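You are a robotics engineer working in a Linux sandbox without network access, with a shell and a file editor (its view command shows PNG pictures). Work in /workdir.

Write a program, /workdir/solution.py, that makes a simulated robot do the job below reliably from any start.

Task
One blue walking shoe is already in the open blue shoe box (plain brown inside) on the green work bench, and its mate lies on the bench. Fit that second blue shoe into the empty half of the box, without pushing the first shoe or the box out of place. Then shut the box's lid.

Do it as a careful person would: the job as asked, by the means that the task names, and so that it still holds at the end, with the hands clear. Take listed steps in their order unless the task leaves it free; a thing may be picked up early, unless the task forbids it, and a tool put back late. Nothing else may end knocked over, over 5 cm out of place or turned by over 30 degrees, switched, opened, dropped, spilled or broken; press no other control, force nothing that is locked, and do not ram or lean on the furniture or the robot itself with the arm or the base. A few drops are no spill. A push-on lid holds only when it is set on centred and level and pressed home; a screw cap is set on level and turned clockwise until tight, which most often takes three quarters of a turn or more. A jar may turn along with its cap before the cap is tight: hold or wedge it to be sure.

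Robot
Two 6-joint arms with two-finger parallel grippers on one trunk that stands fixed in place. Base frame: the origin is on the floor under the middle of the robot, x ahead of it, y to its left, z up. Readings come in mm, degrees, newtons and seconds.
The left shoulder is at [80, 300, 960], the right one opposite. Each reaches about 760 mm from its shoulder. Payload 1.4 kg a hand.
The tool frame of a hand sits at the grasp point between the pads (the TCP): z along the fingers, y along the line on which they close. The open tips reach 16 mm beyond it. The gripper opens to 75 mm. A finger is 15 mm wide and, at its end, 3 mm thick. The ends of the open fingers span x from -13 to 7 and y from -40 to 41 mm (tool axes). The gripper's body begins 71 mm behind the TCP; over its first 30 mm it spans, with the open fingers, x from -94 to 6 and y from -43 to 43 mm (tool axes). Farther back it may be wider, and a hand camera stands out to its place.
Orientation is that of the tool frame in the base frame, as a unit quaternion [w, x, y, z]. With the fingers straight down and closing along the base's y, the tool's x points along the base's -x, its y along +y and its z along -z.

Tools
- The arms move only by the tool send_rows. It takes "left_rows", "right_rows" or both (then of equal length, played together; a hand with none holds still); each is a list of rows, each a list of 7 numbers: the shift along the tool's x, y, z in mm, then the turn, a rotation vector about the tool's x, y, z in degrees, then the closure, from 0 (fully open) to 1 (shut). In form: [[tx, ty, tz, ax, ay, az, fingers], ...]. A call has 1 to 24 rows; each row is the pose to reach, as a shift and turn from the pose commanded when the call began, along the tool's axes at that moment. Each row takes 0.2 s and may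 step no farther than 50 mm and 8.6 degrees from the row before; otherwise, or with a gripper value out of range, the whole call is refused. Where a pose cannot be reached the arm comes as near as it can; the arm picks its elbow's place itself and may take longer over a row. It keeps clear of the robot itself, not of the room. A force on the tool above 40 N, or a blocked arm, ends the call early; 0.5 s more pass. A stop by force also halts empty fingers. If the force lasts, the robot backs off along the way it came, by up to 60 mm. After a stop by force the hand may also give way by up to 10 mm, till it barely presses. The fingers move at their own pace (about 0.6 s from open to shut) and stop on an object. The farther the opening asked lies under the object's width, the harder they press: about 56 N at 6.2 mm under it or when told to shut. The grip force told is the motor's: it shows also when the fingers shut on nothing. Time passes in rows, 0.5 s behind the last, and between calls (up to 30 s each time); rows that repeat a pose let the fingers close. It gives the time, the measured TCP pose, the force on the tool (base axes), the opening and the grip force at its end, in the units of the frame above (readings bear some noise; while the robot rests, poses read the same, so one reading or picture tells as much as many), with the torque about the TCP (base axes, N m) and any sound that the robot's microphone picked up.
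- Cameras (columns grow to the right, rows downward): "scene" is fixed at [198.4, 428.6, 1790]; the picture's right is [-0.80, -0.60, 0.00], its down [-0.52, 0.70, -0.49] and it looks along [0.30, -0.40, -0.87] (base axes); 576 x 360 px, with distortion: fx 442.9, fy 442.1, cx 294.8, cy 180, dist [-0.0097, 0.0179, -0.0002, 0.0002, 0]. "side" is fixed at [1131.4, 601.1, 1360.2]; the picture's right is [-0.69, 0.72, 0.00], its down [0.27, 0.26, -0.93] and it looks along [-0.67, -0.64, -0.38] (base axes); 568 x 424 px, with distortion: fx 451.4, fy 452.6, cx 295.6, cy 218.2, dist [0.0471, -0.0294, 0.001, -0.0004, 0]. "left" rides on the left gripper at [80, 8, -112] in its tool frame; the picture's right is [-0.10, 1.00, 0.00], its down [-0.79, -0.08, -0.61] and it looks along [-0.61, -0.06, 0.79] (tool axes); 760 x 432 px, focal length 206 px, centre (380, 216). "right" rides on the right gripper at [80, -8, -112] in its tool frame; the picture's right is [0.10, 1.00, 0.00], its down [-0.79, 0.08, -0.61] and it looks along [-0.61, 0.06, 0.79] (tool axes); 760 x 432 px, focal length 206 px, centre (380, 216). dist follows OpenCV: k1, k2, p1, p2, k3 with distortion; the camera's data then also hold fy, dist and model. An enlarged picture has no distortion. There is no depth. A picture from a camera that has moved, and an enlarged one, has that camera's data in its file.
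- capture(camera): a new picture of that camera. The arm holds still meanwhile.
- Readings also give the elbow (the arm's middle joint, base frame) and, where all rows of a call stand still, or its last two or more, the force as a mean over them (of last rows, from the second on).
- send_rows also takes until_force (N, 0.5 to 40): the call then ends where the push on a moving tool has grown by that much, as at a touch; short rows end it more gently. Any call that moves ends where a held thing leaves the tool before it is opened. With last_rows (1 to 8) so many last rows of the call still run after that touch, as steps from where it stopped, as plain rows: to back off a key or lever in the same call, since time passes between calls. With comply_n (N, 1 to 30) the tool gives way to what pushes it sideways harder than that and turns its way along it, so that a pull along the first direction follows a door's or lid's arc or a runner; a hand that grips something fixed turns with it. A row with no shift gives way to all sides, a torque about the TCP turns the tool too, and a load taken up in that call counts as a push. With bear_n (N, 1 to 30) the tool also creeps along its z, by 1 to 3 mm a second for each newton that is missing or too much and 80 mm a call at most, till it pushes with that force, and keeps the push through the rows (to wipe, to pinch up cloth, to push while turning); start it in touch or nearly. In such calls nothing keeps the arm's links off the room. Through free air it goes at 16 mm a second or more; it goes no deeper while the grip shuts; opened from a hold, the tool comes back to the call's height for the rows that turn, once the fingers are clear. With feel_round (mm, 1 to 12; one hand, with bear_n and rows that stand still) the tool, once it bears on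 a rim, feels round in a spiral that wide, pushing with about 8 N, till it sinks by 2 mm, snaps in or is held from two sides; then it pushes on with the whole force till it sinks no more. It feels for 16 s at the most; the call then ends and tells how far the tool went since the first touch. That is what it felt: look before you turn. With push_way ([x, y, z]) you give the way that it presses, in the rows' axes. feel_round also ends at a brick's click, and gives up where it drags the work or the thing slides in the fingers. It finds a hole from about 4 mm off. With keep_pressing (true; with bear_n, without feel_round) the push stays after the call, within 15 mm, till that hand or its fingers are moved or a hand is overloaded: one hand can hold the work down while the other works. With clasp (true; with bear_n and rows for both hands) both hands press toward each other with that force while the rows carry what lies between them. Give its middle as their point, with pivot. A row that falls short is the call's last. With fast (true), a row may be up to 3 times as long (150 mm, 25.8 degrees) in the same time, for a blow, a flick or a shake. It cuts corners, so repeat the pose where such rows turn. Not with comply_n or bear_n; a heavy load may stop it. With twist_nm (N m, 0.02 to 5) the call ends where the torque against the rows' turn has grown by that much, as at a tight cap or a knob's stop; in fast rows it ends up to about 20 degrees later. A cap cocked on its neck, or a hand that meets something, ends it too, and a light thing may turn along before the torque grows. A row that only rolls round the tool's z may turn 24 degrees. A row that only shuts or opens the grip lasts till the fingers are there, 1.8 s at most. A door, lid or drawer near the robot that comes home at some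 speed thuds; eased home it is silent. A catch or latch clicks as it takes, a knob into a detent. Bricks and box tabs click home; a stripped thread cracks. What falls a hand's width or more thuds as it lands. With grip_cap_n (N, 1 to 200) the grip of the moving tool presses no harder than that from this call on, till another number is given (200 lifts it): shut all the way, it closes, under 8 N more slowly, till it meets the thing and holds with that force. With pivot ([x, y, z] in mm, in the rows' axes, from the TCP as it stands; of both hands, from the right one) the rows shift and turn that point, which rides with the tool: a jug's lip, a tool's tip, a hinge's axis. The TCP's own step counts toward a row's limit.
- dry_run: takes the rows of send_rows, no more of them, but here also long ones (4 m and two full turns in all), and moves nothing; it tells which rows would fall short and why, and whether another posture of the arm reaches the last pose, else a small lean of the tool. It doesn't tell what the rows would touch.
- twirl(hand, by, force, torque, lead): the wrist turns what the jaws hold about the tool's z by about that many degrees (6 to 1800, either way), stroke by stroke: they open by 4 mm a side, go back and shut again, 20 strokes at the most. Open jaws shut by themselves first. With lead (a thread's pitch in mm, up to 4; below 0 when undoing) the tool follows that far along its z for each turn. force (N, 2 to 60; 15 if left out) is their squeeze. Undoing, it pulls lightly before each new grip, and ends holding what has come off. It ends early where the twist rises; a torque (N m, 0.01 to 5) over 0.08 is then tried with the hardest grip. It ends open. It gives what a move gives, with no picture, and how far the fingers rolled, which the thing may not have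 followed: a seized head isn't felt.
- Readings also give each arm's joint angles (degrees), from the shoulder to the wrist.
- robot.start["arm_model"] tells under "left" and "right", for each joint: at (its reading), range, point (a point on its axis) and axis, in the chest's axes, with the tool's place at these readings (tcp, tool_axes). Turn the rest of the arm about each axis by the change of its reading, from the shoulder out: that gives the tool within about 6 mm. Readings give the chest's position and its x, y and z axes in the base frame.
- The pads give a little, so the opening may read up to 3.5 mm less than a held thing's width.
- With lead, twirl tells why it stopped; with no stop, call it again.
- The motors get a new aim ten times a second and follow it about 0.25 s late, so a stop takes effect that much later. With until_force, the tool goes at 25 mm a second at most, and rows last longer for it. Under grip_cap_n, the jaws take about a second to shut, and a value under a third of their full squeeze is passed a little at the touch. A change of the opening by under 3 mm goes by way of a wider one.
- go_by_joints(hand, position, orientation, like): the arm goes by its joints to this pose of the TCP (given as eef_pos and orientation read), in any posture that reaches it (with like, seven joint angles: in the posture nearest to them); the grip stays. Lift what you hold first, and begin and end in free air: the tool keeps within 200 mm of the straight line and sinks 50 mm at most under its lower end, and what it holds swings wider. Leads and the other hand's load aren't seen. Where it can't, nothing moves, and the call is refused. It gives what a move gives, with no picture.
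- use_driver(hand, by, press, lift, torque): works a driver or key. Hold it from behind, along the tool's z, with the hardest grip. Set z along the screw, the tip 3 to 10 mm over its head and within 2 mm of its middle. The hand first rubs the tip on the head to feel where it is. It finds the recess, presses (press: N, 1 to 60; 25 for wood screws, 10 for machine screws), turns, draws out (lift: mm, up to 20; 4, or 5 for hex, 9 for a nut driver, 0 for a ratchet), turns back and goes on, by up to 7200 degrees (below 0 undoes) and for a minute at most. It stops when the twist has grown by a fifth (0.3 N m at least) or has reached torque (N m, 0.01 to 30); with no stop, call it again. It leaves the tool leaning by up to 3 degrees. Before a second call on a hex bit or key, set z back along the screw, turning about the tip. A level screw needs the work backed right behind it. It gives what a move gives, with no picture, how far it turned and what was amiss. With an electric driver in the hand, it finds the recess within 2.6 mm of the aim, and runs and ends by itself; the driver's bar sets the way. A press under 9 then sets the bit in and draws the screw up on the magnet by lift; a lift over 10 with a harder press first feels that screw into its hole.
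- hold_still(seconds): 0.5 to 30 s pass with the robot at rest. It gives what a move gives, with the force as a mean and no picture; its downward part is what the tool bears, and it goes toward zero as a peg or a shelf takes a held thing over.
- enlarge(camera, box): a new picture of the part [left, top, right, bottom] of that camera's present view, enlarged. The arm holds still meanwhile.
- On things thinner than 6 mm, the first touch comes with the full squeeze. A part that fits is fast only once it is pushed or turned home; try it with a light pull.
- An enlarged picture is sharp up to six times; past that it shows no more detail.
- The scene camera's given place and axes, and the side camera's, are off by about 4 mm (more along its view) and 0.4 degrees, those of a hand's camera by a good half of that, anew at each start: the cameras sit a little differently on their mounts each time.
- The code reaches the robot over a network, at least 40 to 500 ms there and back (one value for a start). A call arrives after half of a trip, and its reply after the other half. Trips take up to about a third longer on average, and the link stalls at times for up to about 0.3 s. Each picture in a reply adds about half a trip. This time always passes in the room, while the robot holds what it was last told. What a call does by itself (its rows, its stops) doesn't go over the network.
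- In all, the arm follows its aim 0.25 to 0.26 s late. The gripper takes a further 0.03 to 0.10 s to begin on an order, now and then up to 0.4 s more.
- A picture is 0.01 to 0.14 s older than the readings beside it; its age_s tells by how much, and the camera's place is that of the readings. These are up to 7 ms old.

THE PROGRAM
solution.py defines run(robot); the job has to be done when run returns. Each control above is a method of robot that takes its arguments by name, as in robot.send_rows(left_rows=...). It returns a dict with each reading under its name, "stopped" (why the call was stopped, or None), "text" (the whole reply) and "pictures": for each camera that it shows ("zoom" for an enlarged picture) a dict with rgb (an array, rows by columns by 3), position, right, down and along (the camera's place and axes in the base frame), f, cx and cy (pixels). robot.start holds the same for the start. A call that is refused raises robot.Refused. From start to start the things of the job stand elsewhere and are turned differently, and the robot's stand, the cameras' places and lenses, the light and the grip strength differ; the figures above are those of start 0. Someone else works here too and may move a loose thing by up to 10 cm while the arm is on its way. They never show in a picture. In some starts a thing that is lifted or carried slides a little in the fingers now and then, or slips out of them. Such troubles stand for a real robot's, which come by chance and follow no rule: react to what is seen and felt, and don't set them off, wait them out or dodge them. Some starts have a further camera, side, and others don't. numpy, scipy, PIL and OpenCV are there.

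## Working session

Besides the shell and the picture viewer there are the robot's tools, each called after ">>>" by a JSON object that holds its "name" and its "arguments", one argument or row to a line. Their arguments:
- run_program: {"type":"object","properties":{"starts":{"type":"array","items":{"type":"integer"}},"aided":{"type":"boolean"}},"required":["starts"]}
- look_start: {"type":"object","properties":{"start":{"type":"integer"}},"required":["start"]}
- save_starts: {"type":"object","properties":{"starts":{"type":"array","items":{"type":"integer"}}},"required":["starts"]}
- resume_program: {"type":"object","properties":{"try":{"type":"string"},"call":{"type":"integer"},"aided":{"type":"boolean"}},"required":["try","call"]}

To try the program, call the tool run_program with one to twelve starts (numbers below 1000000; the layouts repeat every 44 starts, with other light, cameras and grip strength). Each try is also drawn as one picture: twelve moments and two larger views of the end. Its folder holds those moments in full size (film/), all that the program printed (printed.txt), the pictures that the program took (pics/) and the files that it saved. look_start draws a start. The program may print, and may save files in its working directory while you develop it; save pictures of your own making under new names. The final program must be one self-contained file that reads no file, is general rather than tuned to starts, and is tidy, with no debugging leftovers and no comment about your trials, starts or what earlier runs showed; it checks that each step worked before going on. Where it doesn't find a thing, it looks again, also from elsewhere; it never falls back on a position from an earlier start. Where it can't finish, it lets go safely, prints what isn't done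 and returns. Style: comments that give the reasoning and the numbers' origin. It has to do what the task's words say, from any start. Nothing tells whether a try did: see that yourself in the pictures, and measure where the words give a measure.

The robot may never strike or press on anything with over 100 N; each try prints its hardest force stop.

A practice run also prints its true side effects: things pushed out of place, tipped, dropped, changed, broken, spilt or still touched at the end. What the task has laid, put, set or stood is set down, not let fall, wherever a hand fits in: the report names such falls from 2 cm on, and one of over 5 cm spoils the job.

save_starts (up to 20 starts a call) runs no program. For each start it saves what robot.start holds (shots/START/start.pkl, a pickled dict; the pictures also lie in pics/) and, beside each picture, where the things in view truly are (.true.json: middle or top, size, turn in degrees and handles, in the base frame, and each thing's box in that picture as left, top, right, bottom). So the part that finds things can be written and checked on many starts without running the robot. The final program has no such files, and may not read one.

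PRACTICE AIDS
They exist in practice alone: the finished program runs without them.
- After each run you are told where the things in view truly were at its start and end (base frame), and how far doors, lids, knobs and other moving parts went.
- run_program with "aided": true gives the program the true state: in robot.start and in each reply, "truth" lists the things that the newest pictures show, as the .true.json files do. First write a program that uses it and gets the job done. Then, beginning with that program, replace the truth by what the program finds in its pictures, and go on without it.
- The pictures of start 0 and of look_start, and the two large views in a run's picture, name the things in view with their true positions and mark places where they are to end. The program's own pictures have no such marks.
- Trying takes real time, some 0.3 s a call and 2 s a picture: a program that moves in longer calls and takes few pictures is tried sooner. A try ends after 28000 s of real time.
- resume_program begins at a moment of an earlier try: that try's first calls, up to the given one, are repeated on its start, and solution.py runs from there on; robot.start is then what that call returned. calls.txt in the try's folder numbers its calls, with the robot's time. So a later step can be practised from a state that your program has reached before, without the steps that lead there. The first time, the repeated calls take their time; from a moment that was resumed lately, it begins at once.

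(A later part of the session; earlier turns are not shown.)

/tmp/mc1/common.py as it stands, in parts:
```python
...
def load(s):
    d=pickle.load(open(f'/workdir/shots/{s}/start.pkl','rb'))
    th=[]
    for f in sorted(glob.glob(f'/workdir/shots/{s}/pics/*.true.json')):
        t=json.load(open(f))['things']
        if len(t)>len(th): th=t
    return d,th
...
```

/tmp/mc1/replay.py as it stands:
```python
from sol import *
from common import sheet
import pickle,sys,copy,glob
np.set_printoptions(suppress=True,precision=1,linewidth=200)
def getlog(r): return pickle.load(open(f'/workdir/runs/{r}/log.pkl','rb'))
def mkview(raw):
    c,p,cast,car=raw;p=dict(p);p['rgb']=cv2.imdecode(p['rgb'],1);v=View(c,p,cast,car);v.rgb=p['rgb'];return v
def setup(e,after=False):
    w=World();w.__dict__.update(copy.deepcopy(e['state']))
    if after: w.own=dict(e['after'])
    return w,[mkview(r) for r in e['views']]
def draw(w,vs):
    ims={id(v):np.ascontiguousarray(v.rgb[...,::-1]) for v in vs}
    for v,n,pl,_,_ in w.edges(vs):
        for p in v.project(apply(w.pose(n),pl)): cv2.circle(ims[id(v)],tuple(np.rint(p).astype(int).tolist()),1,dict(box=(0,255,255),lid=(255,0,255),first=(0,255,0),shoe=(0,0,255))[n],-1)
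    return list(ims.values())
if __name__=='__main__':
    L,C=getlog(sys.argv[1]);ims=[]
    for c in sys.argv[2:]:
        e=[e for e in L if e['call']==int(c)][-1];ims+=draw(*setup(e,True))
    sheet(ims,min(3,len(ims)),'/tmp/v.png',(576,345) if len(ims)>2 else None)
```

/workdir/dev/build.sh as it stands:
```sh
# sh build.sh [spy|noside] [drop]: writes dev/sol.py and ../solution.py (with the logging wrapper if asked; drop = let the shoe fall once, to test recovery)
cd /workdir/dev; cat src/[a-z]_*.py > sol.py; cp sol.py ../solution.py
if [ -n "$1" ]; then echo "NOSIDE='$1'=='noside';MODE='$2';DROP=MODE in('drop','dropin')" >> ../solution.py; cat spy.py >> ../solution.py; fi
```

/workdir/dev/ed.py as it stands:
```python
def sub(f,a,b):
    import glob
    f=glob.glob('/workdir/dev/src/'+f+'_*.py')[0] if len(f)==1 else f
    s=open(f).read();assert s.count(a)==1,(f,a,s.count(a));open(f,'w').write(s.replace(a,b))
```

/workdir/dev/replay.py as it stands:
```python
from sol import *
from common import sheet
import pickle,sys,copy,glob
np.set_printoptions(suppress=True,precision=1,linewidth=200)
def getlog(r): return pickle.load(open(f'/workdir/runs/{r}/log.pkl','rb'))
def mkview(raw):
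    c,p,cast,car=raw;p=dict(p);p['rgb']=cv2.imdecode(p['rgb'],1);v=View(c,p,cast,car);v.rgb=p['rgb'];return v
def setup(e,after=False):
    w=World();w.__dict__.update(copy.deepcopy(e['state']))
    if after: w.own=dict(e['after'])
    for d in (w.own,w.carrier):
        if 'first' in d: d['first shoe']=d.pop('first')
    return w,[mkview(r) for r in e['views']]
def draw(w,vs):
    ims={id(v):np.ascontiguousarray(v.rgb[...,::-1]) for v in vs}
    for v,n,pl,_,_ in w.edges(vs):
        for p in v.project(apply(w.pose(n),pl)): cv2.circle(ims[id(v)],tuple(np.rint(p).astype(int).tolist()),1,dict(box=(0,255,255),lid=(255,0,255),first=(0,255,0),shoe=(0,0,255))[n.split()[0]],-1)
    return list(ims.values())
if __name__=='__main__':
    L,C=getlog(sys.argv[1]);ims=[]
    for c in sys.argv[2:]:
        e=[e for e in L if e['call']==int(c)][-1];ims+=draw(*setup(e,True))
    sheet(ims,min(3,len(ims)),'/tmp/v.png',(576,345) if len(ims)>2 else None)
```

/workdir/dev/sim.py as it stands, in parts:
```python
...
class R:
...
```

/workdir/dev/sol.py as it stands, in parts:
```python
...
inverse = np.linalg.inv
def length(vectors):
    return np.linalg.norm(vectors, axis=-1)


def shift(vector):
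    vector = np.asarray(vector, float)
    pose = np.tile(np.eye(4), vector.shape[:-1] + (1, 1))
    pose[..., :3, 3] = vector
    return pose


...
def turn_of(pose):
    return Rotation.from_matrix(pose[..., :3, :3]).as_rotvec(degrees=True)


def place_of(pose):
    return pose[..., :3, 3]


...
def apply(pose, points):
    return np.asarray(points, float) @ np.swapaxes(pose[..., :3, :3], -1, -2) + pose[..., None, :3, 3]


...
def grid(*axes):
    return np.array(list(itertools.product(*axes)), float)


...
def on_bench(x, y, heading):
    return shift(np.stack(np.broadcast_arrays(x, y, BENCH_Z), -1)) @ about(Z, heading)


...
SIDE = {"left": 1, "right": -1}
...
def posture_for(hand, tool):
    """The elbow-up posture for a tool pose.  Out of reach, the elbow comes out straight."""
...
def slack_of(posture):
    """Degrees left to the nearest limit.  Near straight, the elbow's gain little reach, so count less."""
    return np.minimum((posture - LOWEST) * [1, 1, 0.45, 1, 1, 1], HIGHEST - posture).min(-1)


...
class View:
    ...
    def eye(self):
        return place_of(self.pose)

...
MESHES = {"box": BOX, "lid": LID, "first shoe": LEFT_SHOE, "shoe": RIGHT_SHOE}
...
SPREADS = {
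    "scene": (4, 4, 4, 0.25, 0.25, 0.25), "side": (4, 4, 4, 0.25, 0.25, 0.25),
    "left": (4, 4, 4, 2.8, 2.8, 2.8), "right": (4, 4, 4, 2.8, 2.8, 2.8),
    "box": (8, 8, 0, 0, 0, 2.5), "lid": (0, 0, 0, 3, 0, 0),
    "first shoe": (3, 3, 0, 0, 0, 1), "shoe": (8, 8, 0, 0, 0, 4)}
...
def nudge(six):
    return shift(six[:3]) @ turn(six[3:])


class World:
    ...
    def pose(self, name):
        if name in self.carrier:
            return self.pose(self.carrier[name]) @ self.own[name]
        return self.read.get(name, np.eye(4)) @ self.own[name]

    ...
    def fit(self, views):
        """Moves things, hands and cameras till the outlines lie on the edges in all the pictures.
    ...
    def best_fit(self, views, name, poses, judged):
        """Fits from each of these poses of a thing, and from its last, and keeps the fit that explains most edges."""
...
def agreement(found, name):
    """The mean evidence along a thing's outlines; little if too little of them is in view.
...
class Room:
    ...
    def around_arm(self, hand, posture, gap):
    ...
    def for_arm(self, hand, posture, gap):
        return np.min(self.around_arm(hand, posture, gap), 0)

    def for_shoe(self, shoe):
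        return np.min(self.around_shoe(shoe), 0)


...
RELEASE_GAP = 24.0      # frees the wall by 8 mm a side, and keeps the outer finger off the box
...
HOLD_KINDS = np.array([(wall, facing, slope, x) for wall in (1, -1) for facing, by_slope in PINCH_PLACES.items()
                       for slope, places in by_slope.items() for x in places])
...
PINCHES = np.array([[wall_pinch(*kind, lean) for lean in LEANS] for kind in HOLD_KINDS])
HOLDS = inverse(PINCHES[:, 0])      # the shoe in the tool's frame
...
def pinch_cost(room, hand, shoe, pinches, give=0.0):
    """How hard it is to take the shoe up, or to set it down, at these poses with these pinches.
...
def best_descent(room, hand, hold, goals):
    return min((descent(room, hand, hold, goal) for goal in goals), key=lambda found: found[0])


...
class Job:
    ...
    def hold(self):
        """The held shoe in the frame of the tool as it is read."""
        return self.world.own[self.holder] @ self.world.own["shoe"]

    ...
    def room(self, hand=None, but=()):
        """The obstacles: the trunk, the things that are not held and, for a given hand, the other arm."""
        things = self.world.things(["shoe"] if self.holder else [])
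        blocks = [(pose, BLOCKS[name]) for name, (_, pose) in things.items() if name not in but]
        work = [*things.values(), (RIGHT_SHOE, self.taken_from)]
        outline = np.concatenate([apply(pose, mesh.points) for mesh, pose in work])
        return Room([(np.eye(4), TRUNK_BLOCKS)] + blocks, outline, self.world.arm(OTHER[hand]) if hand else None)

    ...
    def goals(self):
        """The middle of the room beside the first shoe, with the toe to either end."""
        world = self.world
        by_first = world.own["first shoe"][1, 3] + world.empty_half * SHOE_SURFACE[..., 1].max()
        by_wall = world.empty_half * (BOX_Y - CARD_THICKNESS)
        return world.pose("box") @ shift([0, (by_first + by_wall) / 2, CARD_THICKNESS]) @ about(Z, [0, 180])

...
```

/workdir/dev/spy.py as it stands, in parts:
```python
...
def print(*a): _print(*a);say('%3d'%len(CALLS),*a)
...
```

View /tmp/v.png

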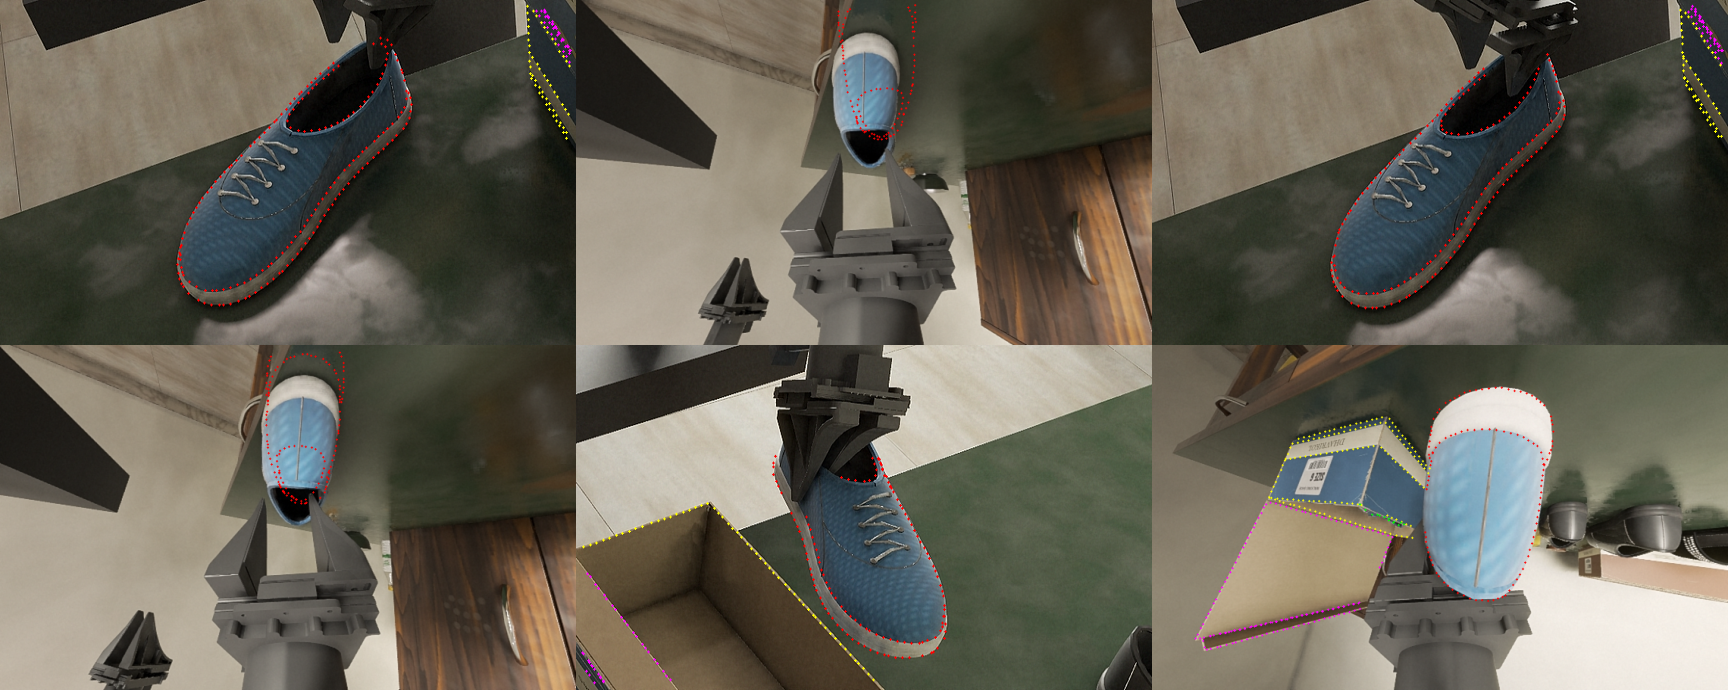

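```bash
cd /workdir/runs; grep -E ' (le|ri)\.sh=0\.[0-4]' 0{1[6-9],2}*/dbg.txt | grep -E 'sc\.sh=0\.[6-9]' | awk '{for(i=1;i<=NF;i++) if($i ~ /^(le|ri)\.sh/){split($i,a,"/"); if(a[2]>40) print $1,$2,$(i-1),$i}}' | cut -c1-100 | column -c 200 | head -40
cd ../dev; export OMP_NUM_THREADS=1 OPENBLAS_NUM_THREADS=1; cat > x9.py <<'E'
from replay import *
import sol
L,C=getlog('028_start918')
for c in (145,152,204,209,260,303,307):
    e=[e for e in L if e['call']==c][-1];w,vs=setup(e);box,lid,sh=e['truth']
    t=min(sh,key=lambda t:length(np.array(t['centre'])-place_of(w.pose('shoe'))));T=on_bench(*t['centre'][:2],t['yaw'])
    off=place_of(w.pose('shoe')-T);best=None
    for k in range(12):
        w,vs=setup(e);w.random=np.random.default_rng(k);w.own['shoe']=T;w.own['box']=on_bench(*box['centre'][:2],box['yaw']);vs=[v for v in vs if v.camera=='left']
        r=w.read['left'];D=nudge(w.random.normal(size=6)*[8,8,8,3,3,3]);w.read['left']=r@D
        sol.SPREADS['shoe']=sol.SPREADS['box']=(.1,.1,0,0,0,.1);sol.SPREADS['left']=(10,10,10,3,3,3)
        f=w.fit(vs);a=agreement(f,'shoe')
        if best is None or a>best[0]: best=a,D@w.own['left']
    print(c,'shoe belief off',off,'%.2f'%best[0],place_of(best[1]),turn_of(best[1]))
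E
python x9.py
```

```text
145 shoe belief off [-1.1  4.6  0. ] 0.75 [19.5 18.3 10.7] [-2.7  3.6  1.9]
152 shoe belief off [-8.8 -3.1  0. ] 0.75 [21.5 25.1  9.2] [-1.7  3.6  0.7]
204 shoe belief off [-1.4  4.7  0. ] 0.69 [22.7 21.5  8. ] [-1.5  2.7  0.5]
209 shoe belief off [-3.4  3.7  0. ] 0.72 [19.6 24.8  8.2] [0.  3.9 1.1]
260 shoe belief off [-1.7  4.1  0. ] 0.70 [22.7 20.8  6.9] [-2.   3.   0.6]
303 shoe belief off [-1.9 -0.5  0. ] 0.70 [19.9 18.2  5.4] [-4.6  3.1  0.5]
307 shoe belief off [-7.4 -5.2  0. ] 0.74 [18.1 25.7  7.7] [-1.9  4.6  1.1]bash: column: command not found
```

```bash
cd /workdir/runs; grep -E ' (le|ri)\.sh=0\.[0-4]' 0{1[6-9],2}*/dbg.txt | grep -E 'sc\.sh=0\.[6-9]' | awk '{for(i=1;i<=NF;i++) if($i ~ /^(le|ri)\.sh/){split($i,a,"/"); if(a[2]>40) print $1,$2,$i}}' | sed 's/\/dbg.txt//; s/ look//; s/_start/_/' | tr '\n' ';' | cut -c1-2500; echo
cd ../dev; export OMP_NUM_THREADS=1 OPENBLAS_NUM_THREADS=1; cat > x9.py <<'E'
from replay import *
import os
rows=[]
for f in sorted(glob.glob('../runs/0[12]*/log.pkl')):
    r=f.split('/')[2]
    if r[:3]<'016': continue
    L,C=getlog(r)
    for h in SIDE:
        E=np.array([np.r_[place_of(e['after'][h]),turn_of(e['after'][h])] for e in L if any(v[0]==h for v in e['views']) and 'shoe' not in e['state']['carrier']])
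        if len(E): rows.append(E[length(E[:,:3]).argmax()])
rows=np.array(rows);print(len(rows));print(np.sqrt((rows**2).mean(0)));print(np.percentile(length(rows[:,:3]),[25,50,75,90,95,100]),np.percentile(length(rows[:,3:]),[25,50,75,90,95,100]))
E
python x9.py
```

```text
017_51:109 ri.sh=0.18/108;017_88002:144 le.sh=0.17/121;018_105: 72 ri.sh=0.49/75;019_46:258 ri.sh=0.45/51;019_46:263 ri.sh=0.47/53;019_49:200 ri.sh=0.44/47;019_49:205 ri.sh=0.46/46;019_74: 43 ri.sh=0.46/71;020_118:132 le.sh=0.47/108;020_162: 42 ri.sh=0.27/50;021_191:127 ri.sh=0.48/72;021_191:133 ri.sh=0.49/72;021_205: 46 ri.sh=0.46/51;023_80: 58 ri.sh=0.46/79;023_87: 40 ri.sh=0.49/55;023_87: 48 ri.sh=0.48/55;023_87: 53 ri.sh=0.49/58;028_898:114 ri.sh=0.45/54;028_898:119 ri.sh=0.40/65;028_898:124 ri.sh=0.44/59;028_898:132 ri.sh=0.48/51;028_905: 31 ri.sh=0.42/67;028_905: 63 ri.sh=0.39/79;028_918:145 le.sh=0.42/114;028_918:152 le.sh=0.17/127;028_918:204 le.sh=0.07/117;028_918:209 le.sh=0.17/129;028_918:260 le.sh=0.07/107;028_918:266 le.sh=0.18/120;028_918:303 le.sh=0.23/135;028_918:307 le.sh=0.32/144;

99
[5.4 4.1 5.  1.4 1.6 2.7]
[ 5.5  7.4  9.7 12.4 13.5 17.8] [1.7 2.4 3.8 5.6 6.3 8.6]
```

```bash
cd /workdir/dev; export OMP_NUM_THREADS=1 OPENBLAS_NUM_THREADS=1; python - <<'E'
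from ed import sub
sub('d','''        unknowns = np.zeros(len(owner))
        # Each round''','''        # A hand's error is expected to be small, but the search for it begins at the last one found.
        begun = np.array([self.own[name] if name in SIDE else np.eye(4) for name in names])
        unknowns = np.c_[place_of(begun), turn_of(begun)][free] / spreads[free]
        # Each round''')
E
sh build.sh noside; cat > t_hand.py <<'E'
"""Recovery of large hand errors in logged looks: t_hand.py spread size held"""
from replay import *
import sol,time
sp,size,held=float(sys.argv[1]),float(sys.argv[2]),int(sys.argv[3]);rng=np.random.default_rng(1);out=[]
for h in SIDE: sol.SPREADS[h]=(sp,sp,sp,2.8,2.8,2.8)
def hs(f,h):
    p=np.concatenate([[]]+[v for (c,n),v in f.items() if c==h and not(held and n=='shoe')]);return p.mean() if len(p) else 0
for f in sorted(glob.glob('../runs/02[1378]*/log.pkl')):
    L,C=getlog(f.split('/')[2]);es=[e for e in L if any(v[0] in SIDE for v in e['views']) and ('shoe' in e['state']['carrier'])==held and len(e['views'])>1]
    e=es[rng.integers(len(es))];h=[v[0] for v in e['views'] if v[0] in SIDE][0]
    w,vs=setup(e,True);ref=inverse(w.pose('box' if held else 'shoe'))@w.pose(h);w.own[h]=np.eye(4);g0=hs(w.fit(vs),h)
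    w,vs=setup(e);d=rng.normal(size=3);w.read[h]=w.read[h]@shift(d/length(d)*size);w.own[h]=np.eye(4)
    f=w.fit(vs);err=lambda:length(place_of(inverse(w.pose('box' if held else 'shoe'))@w.pose(h)-ref));r=[g0,hs(f,h),err()]
    if r[1]<g0-.1 or r[2]>8:
        w.own=dict(e['state']['own']);w.own[h]=np.eye(4)
        f=w.best_fit(vs,h,shift(grid(*[(-14,14)]*3)),MESHES)
    out.append(r+[hs(f,h),err()])
out=np.array(out);np.set_printoptions(precision=2);print(sys.argv[1:],'n',len(out),'lost first',(out[:,1]<out[:,0]-.1).sum(),'lost after',(out[:,3]<out[:,0]-.1).sum(),'err',np.percentile(out[:,2],[50,75,90]),np.percentile(out[:,4],[50,75,90,100]));print(' good',np.sort(out[:,0])[:9],'lost',np.sort(out[out[:,1]<out[:,0]-.1,1]))
E
(python t_hand.py 4 28 0; python t_hand.py 4 28 1) > /tmp/a.txt & (python t_hand.py 7 28 0; python t_hand.py 7 28 1) > /tmp/b.txt; wait; cat /tmp/a.txt /tmp/b.txt
```

```text
Traceback (most recent call last):
  File "/workdir/dev/t_hand.py", line 10, in <module>
    e=es[rng.integers(len(es))];h=[v[0] for v in e['views'] if v[0] in SIDE][0]
         ~~~~~~~~~~~~^^^^^^^^^
  File "numpy/random/_generator.pyx", line 677, in numpy.random._generator.Generator.integers
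  File "numpy/random/_bounded_integers.pyx", line 1334, in numpy.random._bounded_integers._rand_int64
ValueError: high <= 0
Traceback (most recent call last):
  File "/workdir/dev/t_hand.py", line 10, in <module>
    e=es[rng.integers(len(es))];h=[v[0] for v in e['views'] if v[0] in SIDE][0]
         ~~~~~~~~~~~~^^^^^^^^^
  File "numpy/random/_generator.pyx", line 677, in numpy.random._generator.Generator.integers
  File "numpy/random/_bounded_integers.pyx", line 1334, in numpy.random._bounded_integers._rand_int64
ValueError: high <= 0
Traceback (most recent call last):
  File "/workdir/dev/t_hand.py", line 10, in <module>
    e=es[rng.integers(len(es))];h=[v[0] for v in e['views'] if v[0] in SIDE][0]
         ~~~~~~~~~~~~^^^^^^^^^
  File "numpy/random/_generator.pyx", line 677, in numpy.random._generator.Generator.integers
  File "numpy/random/_bounded_integers.pyx", line 1334, in numpy.random._bounded_integers._rand_int64
ValueError: high <= 0
Traceback (most recent call last):
  File "/workdir/dev/t_hand.py", line 10, in <module>
    e=es[rng.integers(len(es))];h=[v[0] for v in e['views'] if v[0] in SIDE][0]
         ~~~~~~~~~~~~^^^^^^^^^
  File "numpy/random/_generator.pyx", line 677, in numpy.random._generator.Generator.integers
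  File "numpy/random/_bounded_integers.pyx", line 1334, in numpy.random._bounded_integers._rand_int64
ValueError: high <= 0
```

```bash
cd /workdir/dev; export OMP_NUM_THREADS=1 OPENBLAS_NUM_THREADS=1; sed -i 's/^    e=es\[rng/    if not es: continue\n    e=es[rng/' t_hand.py
(python t_hand.py 4 28 0; python t_hand.py 4 28 1) > /tmp/a.txt 2>&1 & (python t_hand.py 7 28 0; python t_hand.py 7 28 1) > /tmp/b.txt 2>&1; wait; tail -n 6 /tmp/a.txt /tmp/b.txt
```

```text
==> /tmp/a.txt <==
['4', '28', '0'] n 35 lost first 10 lost after 4 err [ 5.28 26.97 39.14] [ 3.35  7.12 27.63 48.61]
 good [0.05 0.15 0.17 0.49 0.52 0.53 0.54 0.55 0.57] lost [0.06 0.07 0.15 0.16 0.17 0.29 0.4  0.52 0.64 0.7 ]
['4', '28', '1'] n 35 lost first 8 lost after 0 err [ 3.83 11.77 26.45] [ 2.52  5.46 10.02 19.11]
 good [0.   0.   0.   0.45 0.52 0.55 0.56 0.59 0.6 ] lost [0.29 0.36 0.38 0.56 0.56 0.57 0.58 0.58]

==> /tmp/b.txt <==
['7', '28', '0'] n 35 lost first 7 lost after 0 err [ 2.12 25.55 40.34] [ 1.46  4.39 11.65 61.15]
 good [0.05 0.17 0.23 0.49 0.53 0.53 0.54 0.55 0.56] lost [0.07 0.18 0.18 0.33 0.4  0.65 0.67]
['7', '28', '1'] n 35 lost first 1 lost after 0 err [1.47 3.48 7.51] [ 1.25  3.46  6.27 14.95]
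 good [0.   0.   0.   0.44 0.51 0.55 0.58 0.59 0.59] lost [0.3]
```

```bash
cd /workdir/dev; export OMP_NUM_THREADS=1 OPENBLAS_NUM_THREADS=1; cat > t_held.py <<'E'
"""Error of the held shoe against the box in logged looks: t_held.py spread"""
from replay import *
import sol,time
sp=float(sys.argv[1]);out={1:[],2:[]}
for h in SIDE: sol.SPREADS[h]=(sp,sp,sp,2.8,2.8,2.8)
for f in sorted(glob.glob('../runs/02[1378]*/log.pkl')):
    L,C=getlog(f.split('/')[2])
    for e in L:
        if 'shoe' not in e['state']['carrier'] or not any(v[0] in SIDE for v in e['views']): continue
        box,lid,sh=e['truth'];w,vs=setup(e)
        if not box or len(sh)<2 or length(place_of(inverse(w.pose('box'))@w.pose('shoe'))[:2])>100: continue
        w.fit(vs);B=on_bench(*box['centre'][:2],box['yaw']);c=apply(inverse(w.pose('box'))@w.pose('shoe'),[[0,0,39]])[0]
        out[len(vs)-1].append(min((apply(inverse(B),[t['centre']])[0]-c for t in sh),key=length))
for k,o in out.items():
    o=np.array(o);print(sp,'cams',k,len(o),'mean',o.mean(0),'sd',o.std(0),'max',np.abs(o).max(0))
E
sed -i 's/^    w,vs=setup(e);d=rng/    if g0<.45: continue\n    w,vs=setup(e);d=rng/' t_hand.py
(python t_held.py 4; python t_hand.py 7 0 0;python t_hand.py 7 18 0) > /tmp/a.txt 2>&1 & (python t_held.py 7; python t_hand.py 7 32 0) > /tmp/b.txt 2>&1; wait; tail -n 6 /tmp/a.txt /tmp/b.txt
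```

```text
==> /tmp/a.txt <==
4.0 cams 1 54 mean [-0.6  0.6 -2. ] sd [2.3 2.1 2.6] max [ 7.7  5.4 10.5]
4.0 cams 2 48 mean [-1.   0.1 -2. ] sd [1.4 1.1 0.8] max [4.5 2.  4.4]
['7', '0', '0'] n 32 lost first 2 lost after 0 err [0.29 0.71 2.15] [ 0.29  0.71  2.78 26.12]
 good [0.5  0.58 0.58 0.59 0.62 0.63 0.63 0.64 0.65] lost [0.32 0.38]
['7', '18', '0'] n 32 lost first 2 lost after 1 err [0.77 2.55 9.95] [ 0.74  1.91  5.95 26.24]
 good [0.5  0.58 0.58 0.59 0.62 0.63 0.63 0.64 0.65] lost [0.09 0.48]

==> /tmp/b.txt <==
7.0 cams 1 54 mean [-0.6  0.7 -1.9] sd [2.3 2.3 2.7] max [ 7.9  6.2 11.6]
7.0 cams 2 48 mean [-1.1  0.2 -2. ] sd [1.6 1.1 0.8] max [6.2 2.1 4.2]
['7', '32', '0'] n 32 lost first 5 lost after 2 err [ 1.77  6.18 24.5 ] [ 1.47  4.21  7.95 42.1 ]
 good [0.5  0.58 0.58 0.59 0.62 0.63 0.63 0.64 0.65] lost [0.09 0.36 0.43 0.48 0.65]
```

```bash
cd /workdir/dev; export OMP_NUM_THREADS=1 OPENBLAS_NUM_THREADS=1; sed -i 's/^    out.append(r+\[hs(f,h),err()\])/&\n    if r[1]<g0-.1 or r[2]>8: print("  ",run,e["call"],len(vs),"g0 %.2f first %.2f %.0f after %.2f %.0f"%tuple(out[-1]),place_of(w.own[h]),turn_of(w.own[h]),{k:(len(v),round(float(v.mean()),2)) for k,v in f.items() if k[1]=="shoe"})/; s/^    L,C=getlog(f.split(.\/.)\[2\]);/    run=f.split("\/")[2];L,C=getlog(run);/' t_hand.py
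(python t_hand.py 7 0 0;python t_hand.py 7 18 0) > /tmp/a.txt 2>&1 & (python t_hand.py 7 32 0) > /tmp/b.txt 2>&1; wait; cat /tmp/a.txt /tmp/b.txt
```

```text
   021_start205 91 3 g0 0.65 first 0.32 2 after 0.72 5 [ 2.4  7.2 -5.9] [ 4.2 -3.4 -3. ] {('scene', 'shoe'): (105, 0.89), ('side', 'shoe'): (69, 0.75)}
   028_start884 96 2 g0 0.50 first 0.50 9 after 0.51 8 [ 9.2  8.6 -1.5] [0.5 2.  3.4] {('scene', 'shoe'): (22, 0.76)}
   028_start918 209 2 g0 0.71 first 0.38 16 after 0.71 26 [21.6 19.3  7.7] [-1.1  3.2  0.8] {('scene', 'shoe'): (170, 0.83), ('left', 'shoe'): (115, 0.71)}
['7', '0', '0'] n 32 lost first 2 lost after 0 err [0.29 0.71 2.15] [ 0.29  0.71  2.78 26.12]
 good [0.5  0.58 0.58 0.59 0.62 0.63 0.63 0.64 0.65] lost [0.32 0.38]
   021_start205 91 3 g0 0.65 first 0.62 23 after 0.54 18 [ 3.3 -2.9 -1. ] [0.8 0.  0.8] {('scene', 'shoe'): (107, 0.89), ('side', 'shoe'): (70, 0.76)}
   023_start80 126 2 g0 0.65 first 0.48 5 after 0.66 1 [21.7  5.4  5.1] [-0.4  1.   3. ] {('scene', 'shoe'): (111, 0.85), ('left', 'shoe'): (59, 0.65)}
   028_start884 96 2 g0 0.50 first 0.47 19 after 0.48 18 [4.6 9.6 2.2] [-0.3  1.3  2.6] {('scene', 'shoe'): (22, 0.75)}
   028_start916 41 2 g0 0.58 first 0.59 10 after 0.59 6 [-0.5 -8.5 -8.2] [-0.   1.5  7. ] {('scene', 'shoe'): (130, 0.08), ('right', 'shoe'): (93, 0.1)}
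   028_start918 209 2 g0 0.71 first 0.09 35 after 0.73 26 [25.8 27.1 -1.8] [-1.4  3.3  0.9] {('scene', 'shoe'): (168, 0.82), ('left', 'shoe'): (114, 0.73)}
['7', '18', '0'] n 32 lost first 2 lost after 1 err [0.77 2.55 9.95] [ 0.74  1.91  5.95 26.24]
 good [0.5  0.58 0.58 0.59 0.62 0.63 0.63 0.64 0.65] lost [0.09 0.48]
   021_start205 91 3 g0 0.65 first 0.63 32 after 0.72 32 [ -6.3 -11.8   1.5] [ 4.4 -2.9 -3.1] {('scene', 'shoe'): (105, 0.89), ('side', 'shoe'): (70, 0.74)}
   023_start80 126 2 g0 0.65 first 0.48 8 after 0.47 8 [29.6  5.8  9.7] [-0.4  1.8  2.2] {('scene', 'shoe'): (109, 0.87), ('left', 'shoe'): (80, 0.55)}
   027_start88 148 3 g0 0.68 first 0.36 18 after 0.67 0 [ 30.7   2.7 -25.3] [ 1.7 -1.1 -0.9] {('scene', 'shoe'): (95, 0.87), ('side', 'shoe'): (65, 0.67), ('left', 'shoe'): (74, 0.65)}
   028_start882 165 2 g0 0.63 first 0.43 23 after 0.63 0 [ 10.6  18.5 -23.4] [ 0.4 -0.9 -1. ] {('scene', 'shoe'): (88, 0.86), ('left', 'shoe'): (85, 0.68)}
   028_start884 96 2 g0 0.50 first 0.47 26 after 0.47 25 [ 1.4 10.1  5.2] [-0.8  0.6  2. ] {('scene', 'shoe'): (21, 0.76)}
   028_start905 52 2 g0 0.85 first 0.65 25 after 0.83 2 [ -2.4   1.3 -28.8] [-0.7 -2.6  0.7] {('scene', 'shoe'): (169, 0.74), ('right', 'shoe'): (103, 0.83)}
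   028_start918 209 2 g0 0.71 first 0.09 45 after 0.11 42 [8.9 8.4 3.4] [2.  0.3 1.2] {('scene', 'shoe'): (168, 0.79), ('left', 'shoe'): (122, 0.11)}
['7', '32', '0'] n 32 lost first 5 lost after 2 err [ 1.77  6.18 24.5 ] [ 1.47  4.21  7.95 42.1 ]
 good [0.5  0.58 0.58 0.59 0.62 0.63 0.63 0.64 0.65] lost [0.09 0.36 0.43 0.48 0.65]
```

```bash
cd /workdir/dev; export OMP_NUM_THREADS=1 OPENBLAS_NUM_THREADS=1; cat > x9.py <<'E'
from replay import *
from sim import R,load,kind_of
import sol
np.set_printoptions(suppress=True,precision=1,linewidth=200)
def job(e):
    d,th=load(0);r=R();r.start=d;J=Job(r);w,vs=setup(e,True);J.world.__dict__.update(w.__dict__);return J,J.world
if __name__=='__main__':
  for run,cs in(('028_start886',(35,40,81,86,129,172,177)),('028_start918',(319,)),('028_start882',None)):
    L,C=getlog(run)
    for e in L:
        if 'shoe' not in e['state']['carrier'] or (cs and e['call'] not in cs): continue
        J,w=job(e);h=J.holder;k=np.argmin(length(turn_of(inverse(HOLDS)@w.own['shoe']))+length(place_of(inverse(HOLDS)-inverse(w.own['shoe']))))
        print(run,e['call'],h,HOLD_KINDS[k],'err',place_of(w.own[h]),turn_of(w.own[h]),'hold',place_of(inverse(w.own['shoe'])-PINCHES[k,0]),turn_of(inverse(w.own['shoe'])@HOLDS[k]),'nominal %.1f  true hold %.1f  read %.1f'%tuple(best_descent(J.room(),h,o,J.goals())[0] for o in(HOLDS[k],w.own['shoe'],J.hold())))
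  L,C=getlog('028_start886');J,w=job([e for e in L if e['call']==57][-1]);room=J.room(but=['shoe'])
  for h in SIDE:
        take=np.minimum(*(pinch_cost(room,h,w.pose('shoe'),PINCHES,g) for g in(0.,10.)))
        for k in range(len(HOLDS)):
            c,t=best_descent(room,h,HOLDS[k],J.goals())
            if np.isfinite(c): q=posture_for(h,t);print(h,HOLD_KINDS[k],take[k],'fin %.1f'%c,'slack %.0f shoe %.0f arm %.0f'%(slack_of(q).min(),room.for_shoe(t@HOLDS[k]).min(),room.for_arm(h,q,RELEASE_GAP).min()),np.array(room.around_arm(h,q,RELEASE_GAP)).min(1).round())
E
python x9.py
```

```text
028_start886 35 left [ -1   0  45 -66] err [0.9 2.4 5.6] [-0.7  0.5 -0.3] hold [6.6 3.2 5.5] [-6.3  2.4 -5.5] nominal inf  true hold 2.9  read 3.8
028_start886 40 left [ -1   0  52 -54] err [ 4.3 -0.8  6.5] [ 1.1  1.7 -2.1] hold [-2.7  5.  11.2] [-15.3  -4.6  -1. ] nominal inf  true hold inf  read inf
028_start886 81 left [ -1   0  45 -66] err [0.3 2.1 5.2] [-1.1  0.9 -0.6] hold [6.2 3.4 5.9] [-7.2 -0.1 -5.2] nominal 1.4  true hold 3.6  read 4.9
028_start886 86 left [ -1   0  52 -54] err [ 4.8 -0.9  5.7] [ 0.8  1.7 -2.3] hold [-2.6  4.4  9.1] [-11.8   0.8  -2.5] nominal inf  true hold inf  read inf
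028_start886 129 left [ -1   0  45 -66] err [0.1 2.2 5.5] [-1.2  1.1 -0.5] hold [7.1 3.4 8.2] [-9.7  0.2 -3.7] nominal 1.4  true hold 5.3  read inf
028_start886 172 left [ -1   0  45 -66] err [0.3 2.5 5.1] [-1.1  1.1 -0.5] hold [6.  3.1 5.2] [-6.5  0.4 -5.6] nominal 1.4  true hold 3.1  read 4.1
028_start886 177 left [ -1   0  52 -54] err [ 4.8 -0.9  6.2] [ 0.9  1.7 -2.3] hold [-1.   4.7 10.6] [-15.5  -5.1  -0.4] nominal inf  true hold inf  read inf
028_start918 319 left [ -1   0  45 -48] err [4.8 8.6 0.8] [-0.7  1.6  1.4] hold [ 0.6 -2.2 -7.7] [-6.6  5.5 -1. ] nominal 2.2  true hold inf  read inf
028_start882 36 right [ -1 180  43 -50] err [ 1.3 -1.1 -0.5] [-0.7  1.7  1.3] hold [-3.4  4.2  4.2] [-1.1 -3.8 -4.5] nominal inf  true hold inf  read inf
028_start882 41 right [ -1 180  25 -58] err [-3.7  1.2 -4. ] [-1.6  0.6  1.3] hold [-0.1  4.5  7.8] [-2.   2.4 -6.6] nominal inf  true hold inf  read inf
028_start882 46 right [ -1 180  25 -58] err [ 0.2 -0.1 -2.1] [-0.1  1.5  0.8] hold [-1.2  5.8  7.5] [-0.9  2.5 -6.8] nominal inf  true hold inf  read inf
028_start882 91 right [ -1 180   0 -38] err [-0.7  0.6 -2.8] [0.1 1.3 1.7] hold [-1.4  2.2 -4.6] [-8.2  1.  -3.2] nominal inf  true hold inf  read inf
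028_start882 96 right [ -1 180   0 -38] err [-0.7  1.4 -4.9] [-1.5  0.7  1. ] hold [-1.6  1.4 -4.5] [-8.9  0.5 -2.8] nominal inf  true hold inf  read inf
028_start882 135 left [ -1   0  35 -72] err [ 2.3 -0.3 -2.6] [-1.6  0.8 -0.4] hold [3.  5.6 7.7] [-6.6 -4.  -2.9] nominal 1.0  true hold 0.2  read 0.3
028_start882 140 left [ -1   0  35 -72] err [ 3.8  0.3 -4.6] [ 0.4 -0.7 -1.1] hold [2.7 4.9 8.9] [-8.  -4.3 -2.9] nominal 0.7  true hold 0.1  read 0.2
028_start882 141 left [ -1   0  35 -72] err [ 3.8  0.3 -4.6] [ 0.4 -0.7 -1.1] hold [4.3 4.6 8. ] [-6.8 -4.1 -3.7] nominal 0.7  true hold 0.2  read 0.3
028_start882 143 left [ -1   0  35 -72] err [ 3.8  0.3 -4.6] [ 0.4 -0.7 -1.1] hold [6.4 4.3 6.2] [-6.3 -3.  -2. ] nominal 0.9  true hold 0.3  read 0.5
028_start882 148 left [ -1   0  35 -72] err [ 2.7  0.7 -4.4] [ 0.4 -0.6 -1.3] hold [2.8 4.6 9.1] [-7.9 -4.7 -3.4] nominal 0.6  true hold 0.1  read 0.3
028_start882 149 left [ -1   0  45 -66] err [ 2.7  0.7 -4.4] [ 0.4 -0.6 -1.3] hold [-1.4  4.3  8.3] [-6.4  5.2 -6.6] nominal 0.8  true hold 0.2  read 0.4
028_start882 151 left [ -1   0  45 -66] err [ 2.7  0.7 -4.4] [ 0.4 -0.6 -1.3] hold [0.9 4.2 5.9] [-6.7  6.9 -3.6] nominal 1.0  true hold 0.4  read 0.6
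028_start882 156 left [ -1   0  35 -72] err [ 3.2  1.1 -4.5] [ 0.5 -0.7 -1.1] hold [2.4 5.1 8.6] [-8.1 -4.2 -2.6] nominal 0.7  true hold 0.1  read 0.3
left [  1   0   0 -78] [inf inf inf inf] fin 3.3 slack 11 shoe 3 arm 9 [ 26. 109.   9.   9.  43.  43. 203.]
left [  1   0  15 -72] [inf inf inf inf] fin 2.5 slack 9 shoe 6 arm 8 [ 13. 110.   8.  14.  54.  40. 196.]
left [  1   0  15 -58] [inf inf inf inf] fin 2.6 slack 7 shoe 6 arm 8 [ 14. 107.   8.   8.  51.  40. 195.]
left [  1   0  25 -72] [inf inf inf 1.2] fin 2.4 slack 10 shoe 6 arm 7 [ 13. 115.   7.  28.  57.  40. 201.]
left [  1   0  25 -52] [inf inf inf inf] fin 2.5 slack 10 shoe 6 arm 7 [ 13. 113.   7.  21.  53.  40. 201.]
left [  1   0  35 -52] [inf inf inf  1.] fin 2.5 slack 12 shoe 6 arm 6 [ 11. 116.   6.  30.  54.  41. 207.]
left [  1 180   0 -38] [inf inf inf inf] fin 2.6 slack 8 shoe 6 arm 8 [ 10. 107.   8.  11.  55.  39. 192.]
left [  1 180  15 -58] [inf inf inf inf] fin 3.5 slack 8 shoe 3 arm 9 [ 26. 112.   9.  16.  54.  44. 198.]
left [  1 180  15 -38] [inf inf inf inf] fin 3.8 slack 7 shoe 3 arm 9 [ 26. 110.   9.  11.  50.  44. 196.]
left [  1 180  25 -58] [inf inf inf inf] fin 4.8 slack 8 shoe 4 arm 2 [ 43. 104.  50.   2.   6.  40. 198.]
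left [  1 180  25 -38] [inf inf inf inf] fin 3.7 slack 10 shoe 4 arm 5 [ 43. 107.  40.   6.   5.  39. 200.]
left [  1 180  35 -60] [inf inf inf inf] fin 4.0 slack 12 shoe 4 arm 4 [ 44. 111.  51.  13.   4.  41. 209.]
left [  1 180  35 -43] [inf inf inf inf] fin 3.8 slack 7 shoe 7 arm 2 [ 28. 105.  24.   2.   4.  35. 193.]
left [  1 180  43 -62] [inf inf inf inf] fin 3.4 slack 10 shoe 7 arm 3 [ 30. 106.  43.   4.   3.  33. 203.]
left [  1 180  43 -50] [inf inf inf inf] fin 3.3 slack 10 shoe 7 arm 3 [ 30. 108.  35.   8.   3.  33. 203.]
left [  1 180  50 -63] [inf inf inf inf] fin 2.6 slack 12 shoe 7 arm 5 [ 17. 106.  39.   5.   6.  13. 212.]
left [ -1   0   0 -78] [inf inf inf inf] fin 2.2 slack 11 shoe 6 arm 9 [ 41. 109.  45.  10.   9.  32. 191.]
left [ -1   0  15 -72] [inf inf inf inf] fin 1.9 slack 9 shoe 7 arm 9 [ 26. 110.  32.  13.   9.  33. 182.]
left [ -1   0  15 -58] [inf inf inf inf] fin 2.1 slack 10 shoe 7 arm 9 [ 26. 109.  30.  12.   9.  33. 193.]
left [ -1   0  25 -72] [inf inf inf inf] fin 1.4 slack 10 shoe 9 arm 10 [ 12. 107.  24.  15.  10.  34. 187.]
left [ -1   0  25 -52] [inf inf inf inf] fin 1.5 slack 9 shoe 9 arm 10 [ 12. 106.  21.  11.  10.  35. 186.]
left [ -1   0  35 -72] [inf inf inf inf] fin 1.2 slack 13 shoe 9 arm 10 [ 12. 111.  17.  28.  10.  35. 193.]
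left [ -1   0  35 -52] [inf inf inf inf] fin 1.3 slack 12 shoe 9 arm 10 [ 12. 110.  12.  25.  10.  36. 193.]
left [ -1   0  45 -66] [inf 0.2 inf inf] fin 1.4 slack 15 shoe 9 arm 8 [ 12. 112.   8.  35.  10.  23. 199.]
left [ -1   0  45 -48] [inf 0.7 inf inf] fin 2.8 slack 15 shoe 9 arm 3 [ 12. 112.   3.  32.  10.  23. 201.]
left [ -1 180   0 -38] [inf inf inf inf] fin 2.0 slack 8 shoe 7 arm 9 [ 25. 107.  21.  10.   9.  33. 178.]
left [ -1 180  15 -58] [inf inf inf inf] fin 2.5 slack 7 shoe 6 arm 9 [ 40. 111.  22.  15.   9.  32. 185.]
left [ -1 180  15 -38] [inf inf inf inf] fin 2.8 slack 6 shoe 6 arm 9 [ 40. 109.  31.  10.   9.  33. 183.]
left [ -1 180  25 -58] [inf inf inf inf] fin 5.4 slack 9 shoe 0 arm 7 [ 36. 106.   7.   7.  41.  49. 210.]
left [ -1 180  25 -38] [inf inf inf inf] fin 4.6 slack 10 shoe 1 arm 7 [ 30. 108.   7.   7.  46.  49. 211.]
left [ -1 180  35 -60] [inf inf inf inf] fin 4.5 slack 11 shoe 1 arm 8 [ 29. 110.   8.  11.  45.  52. 217.]
left [ -1 180  35 -43] [inf inf inf inf] fin 4.2 slack 12 shoe 1 arm 8 [ 29. 111.   8.  13.  45.  51. 218.]
left [ -1 180  43 -62] [inf inf inf inf] fin 3.5 slack 8 shoe 4 arm 7 [ 27. 111.   7.  13.  44.  48. 211.]
left [ -1 180  43 -50] [inf inf inf inf] fin 3.4 slack 9 shoe 4 arm 7 [ 27. 113.   7.  17.  44.  47. 211.]
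left [ -1 180  50 -63] [inf inf inf inf] fin 4.0 slack 10 shoe 5 arm 2 [ 11. 106.   2.   4.  44.  26. 217.]
```

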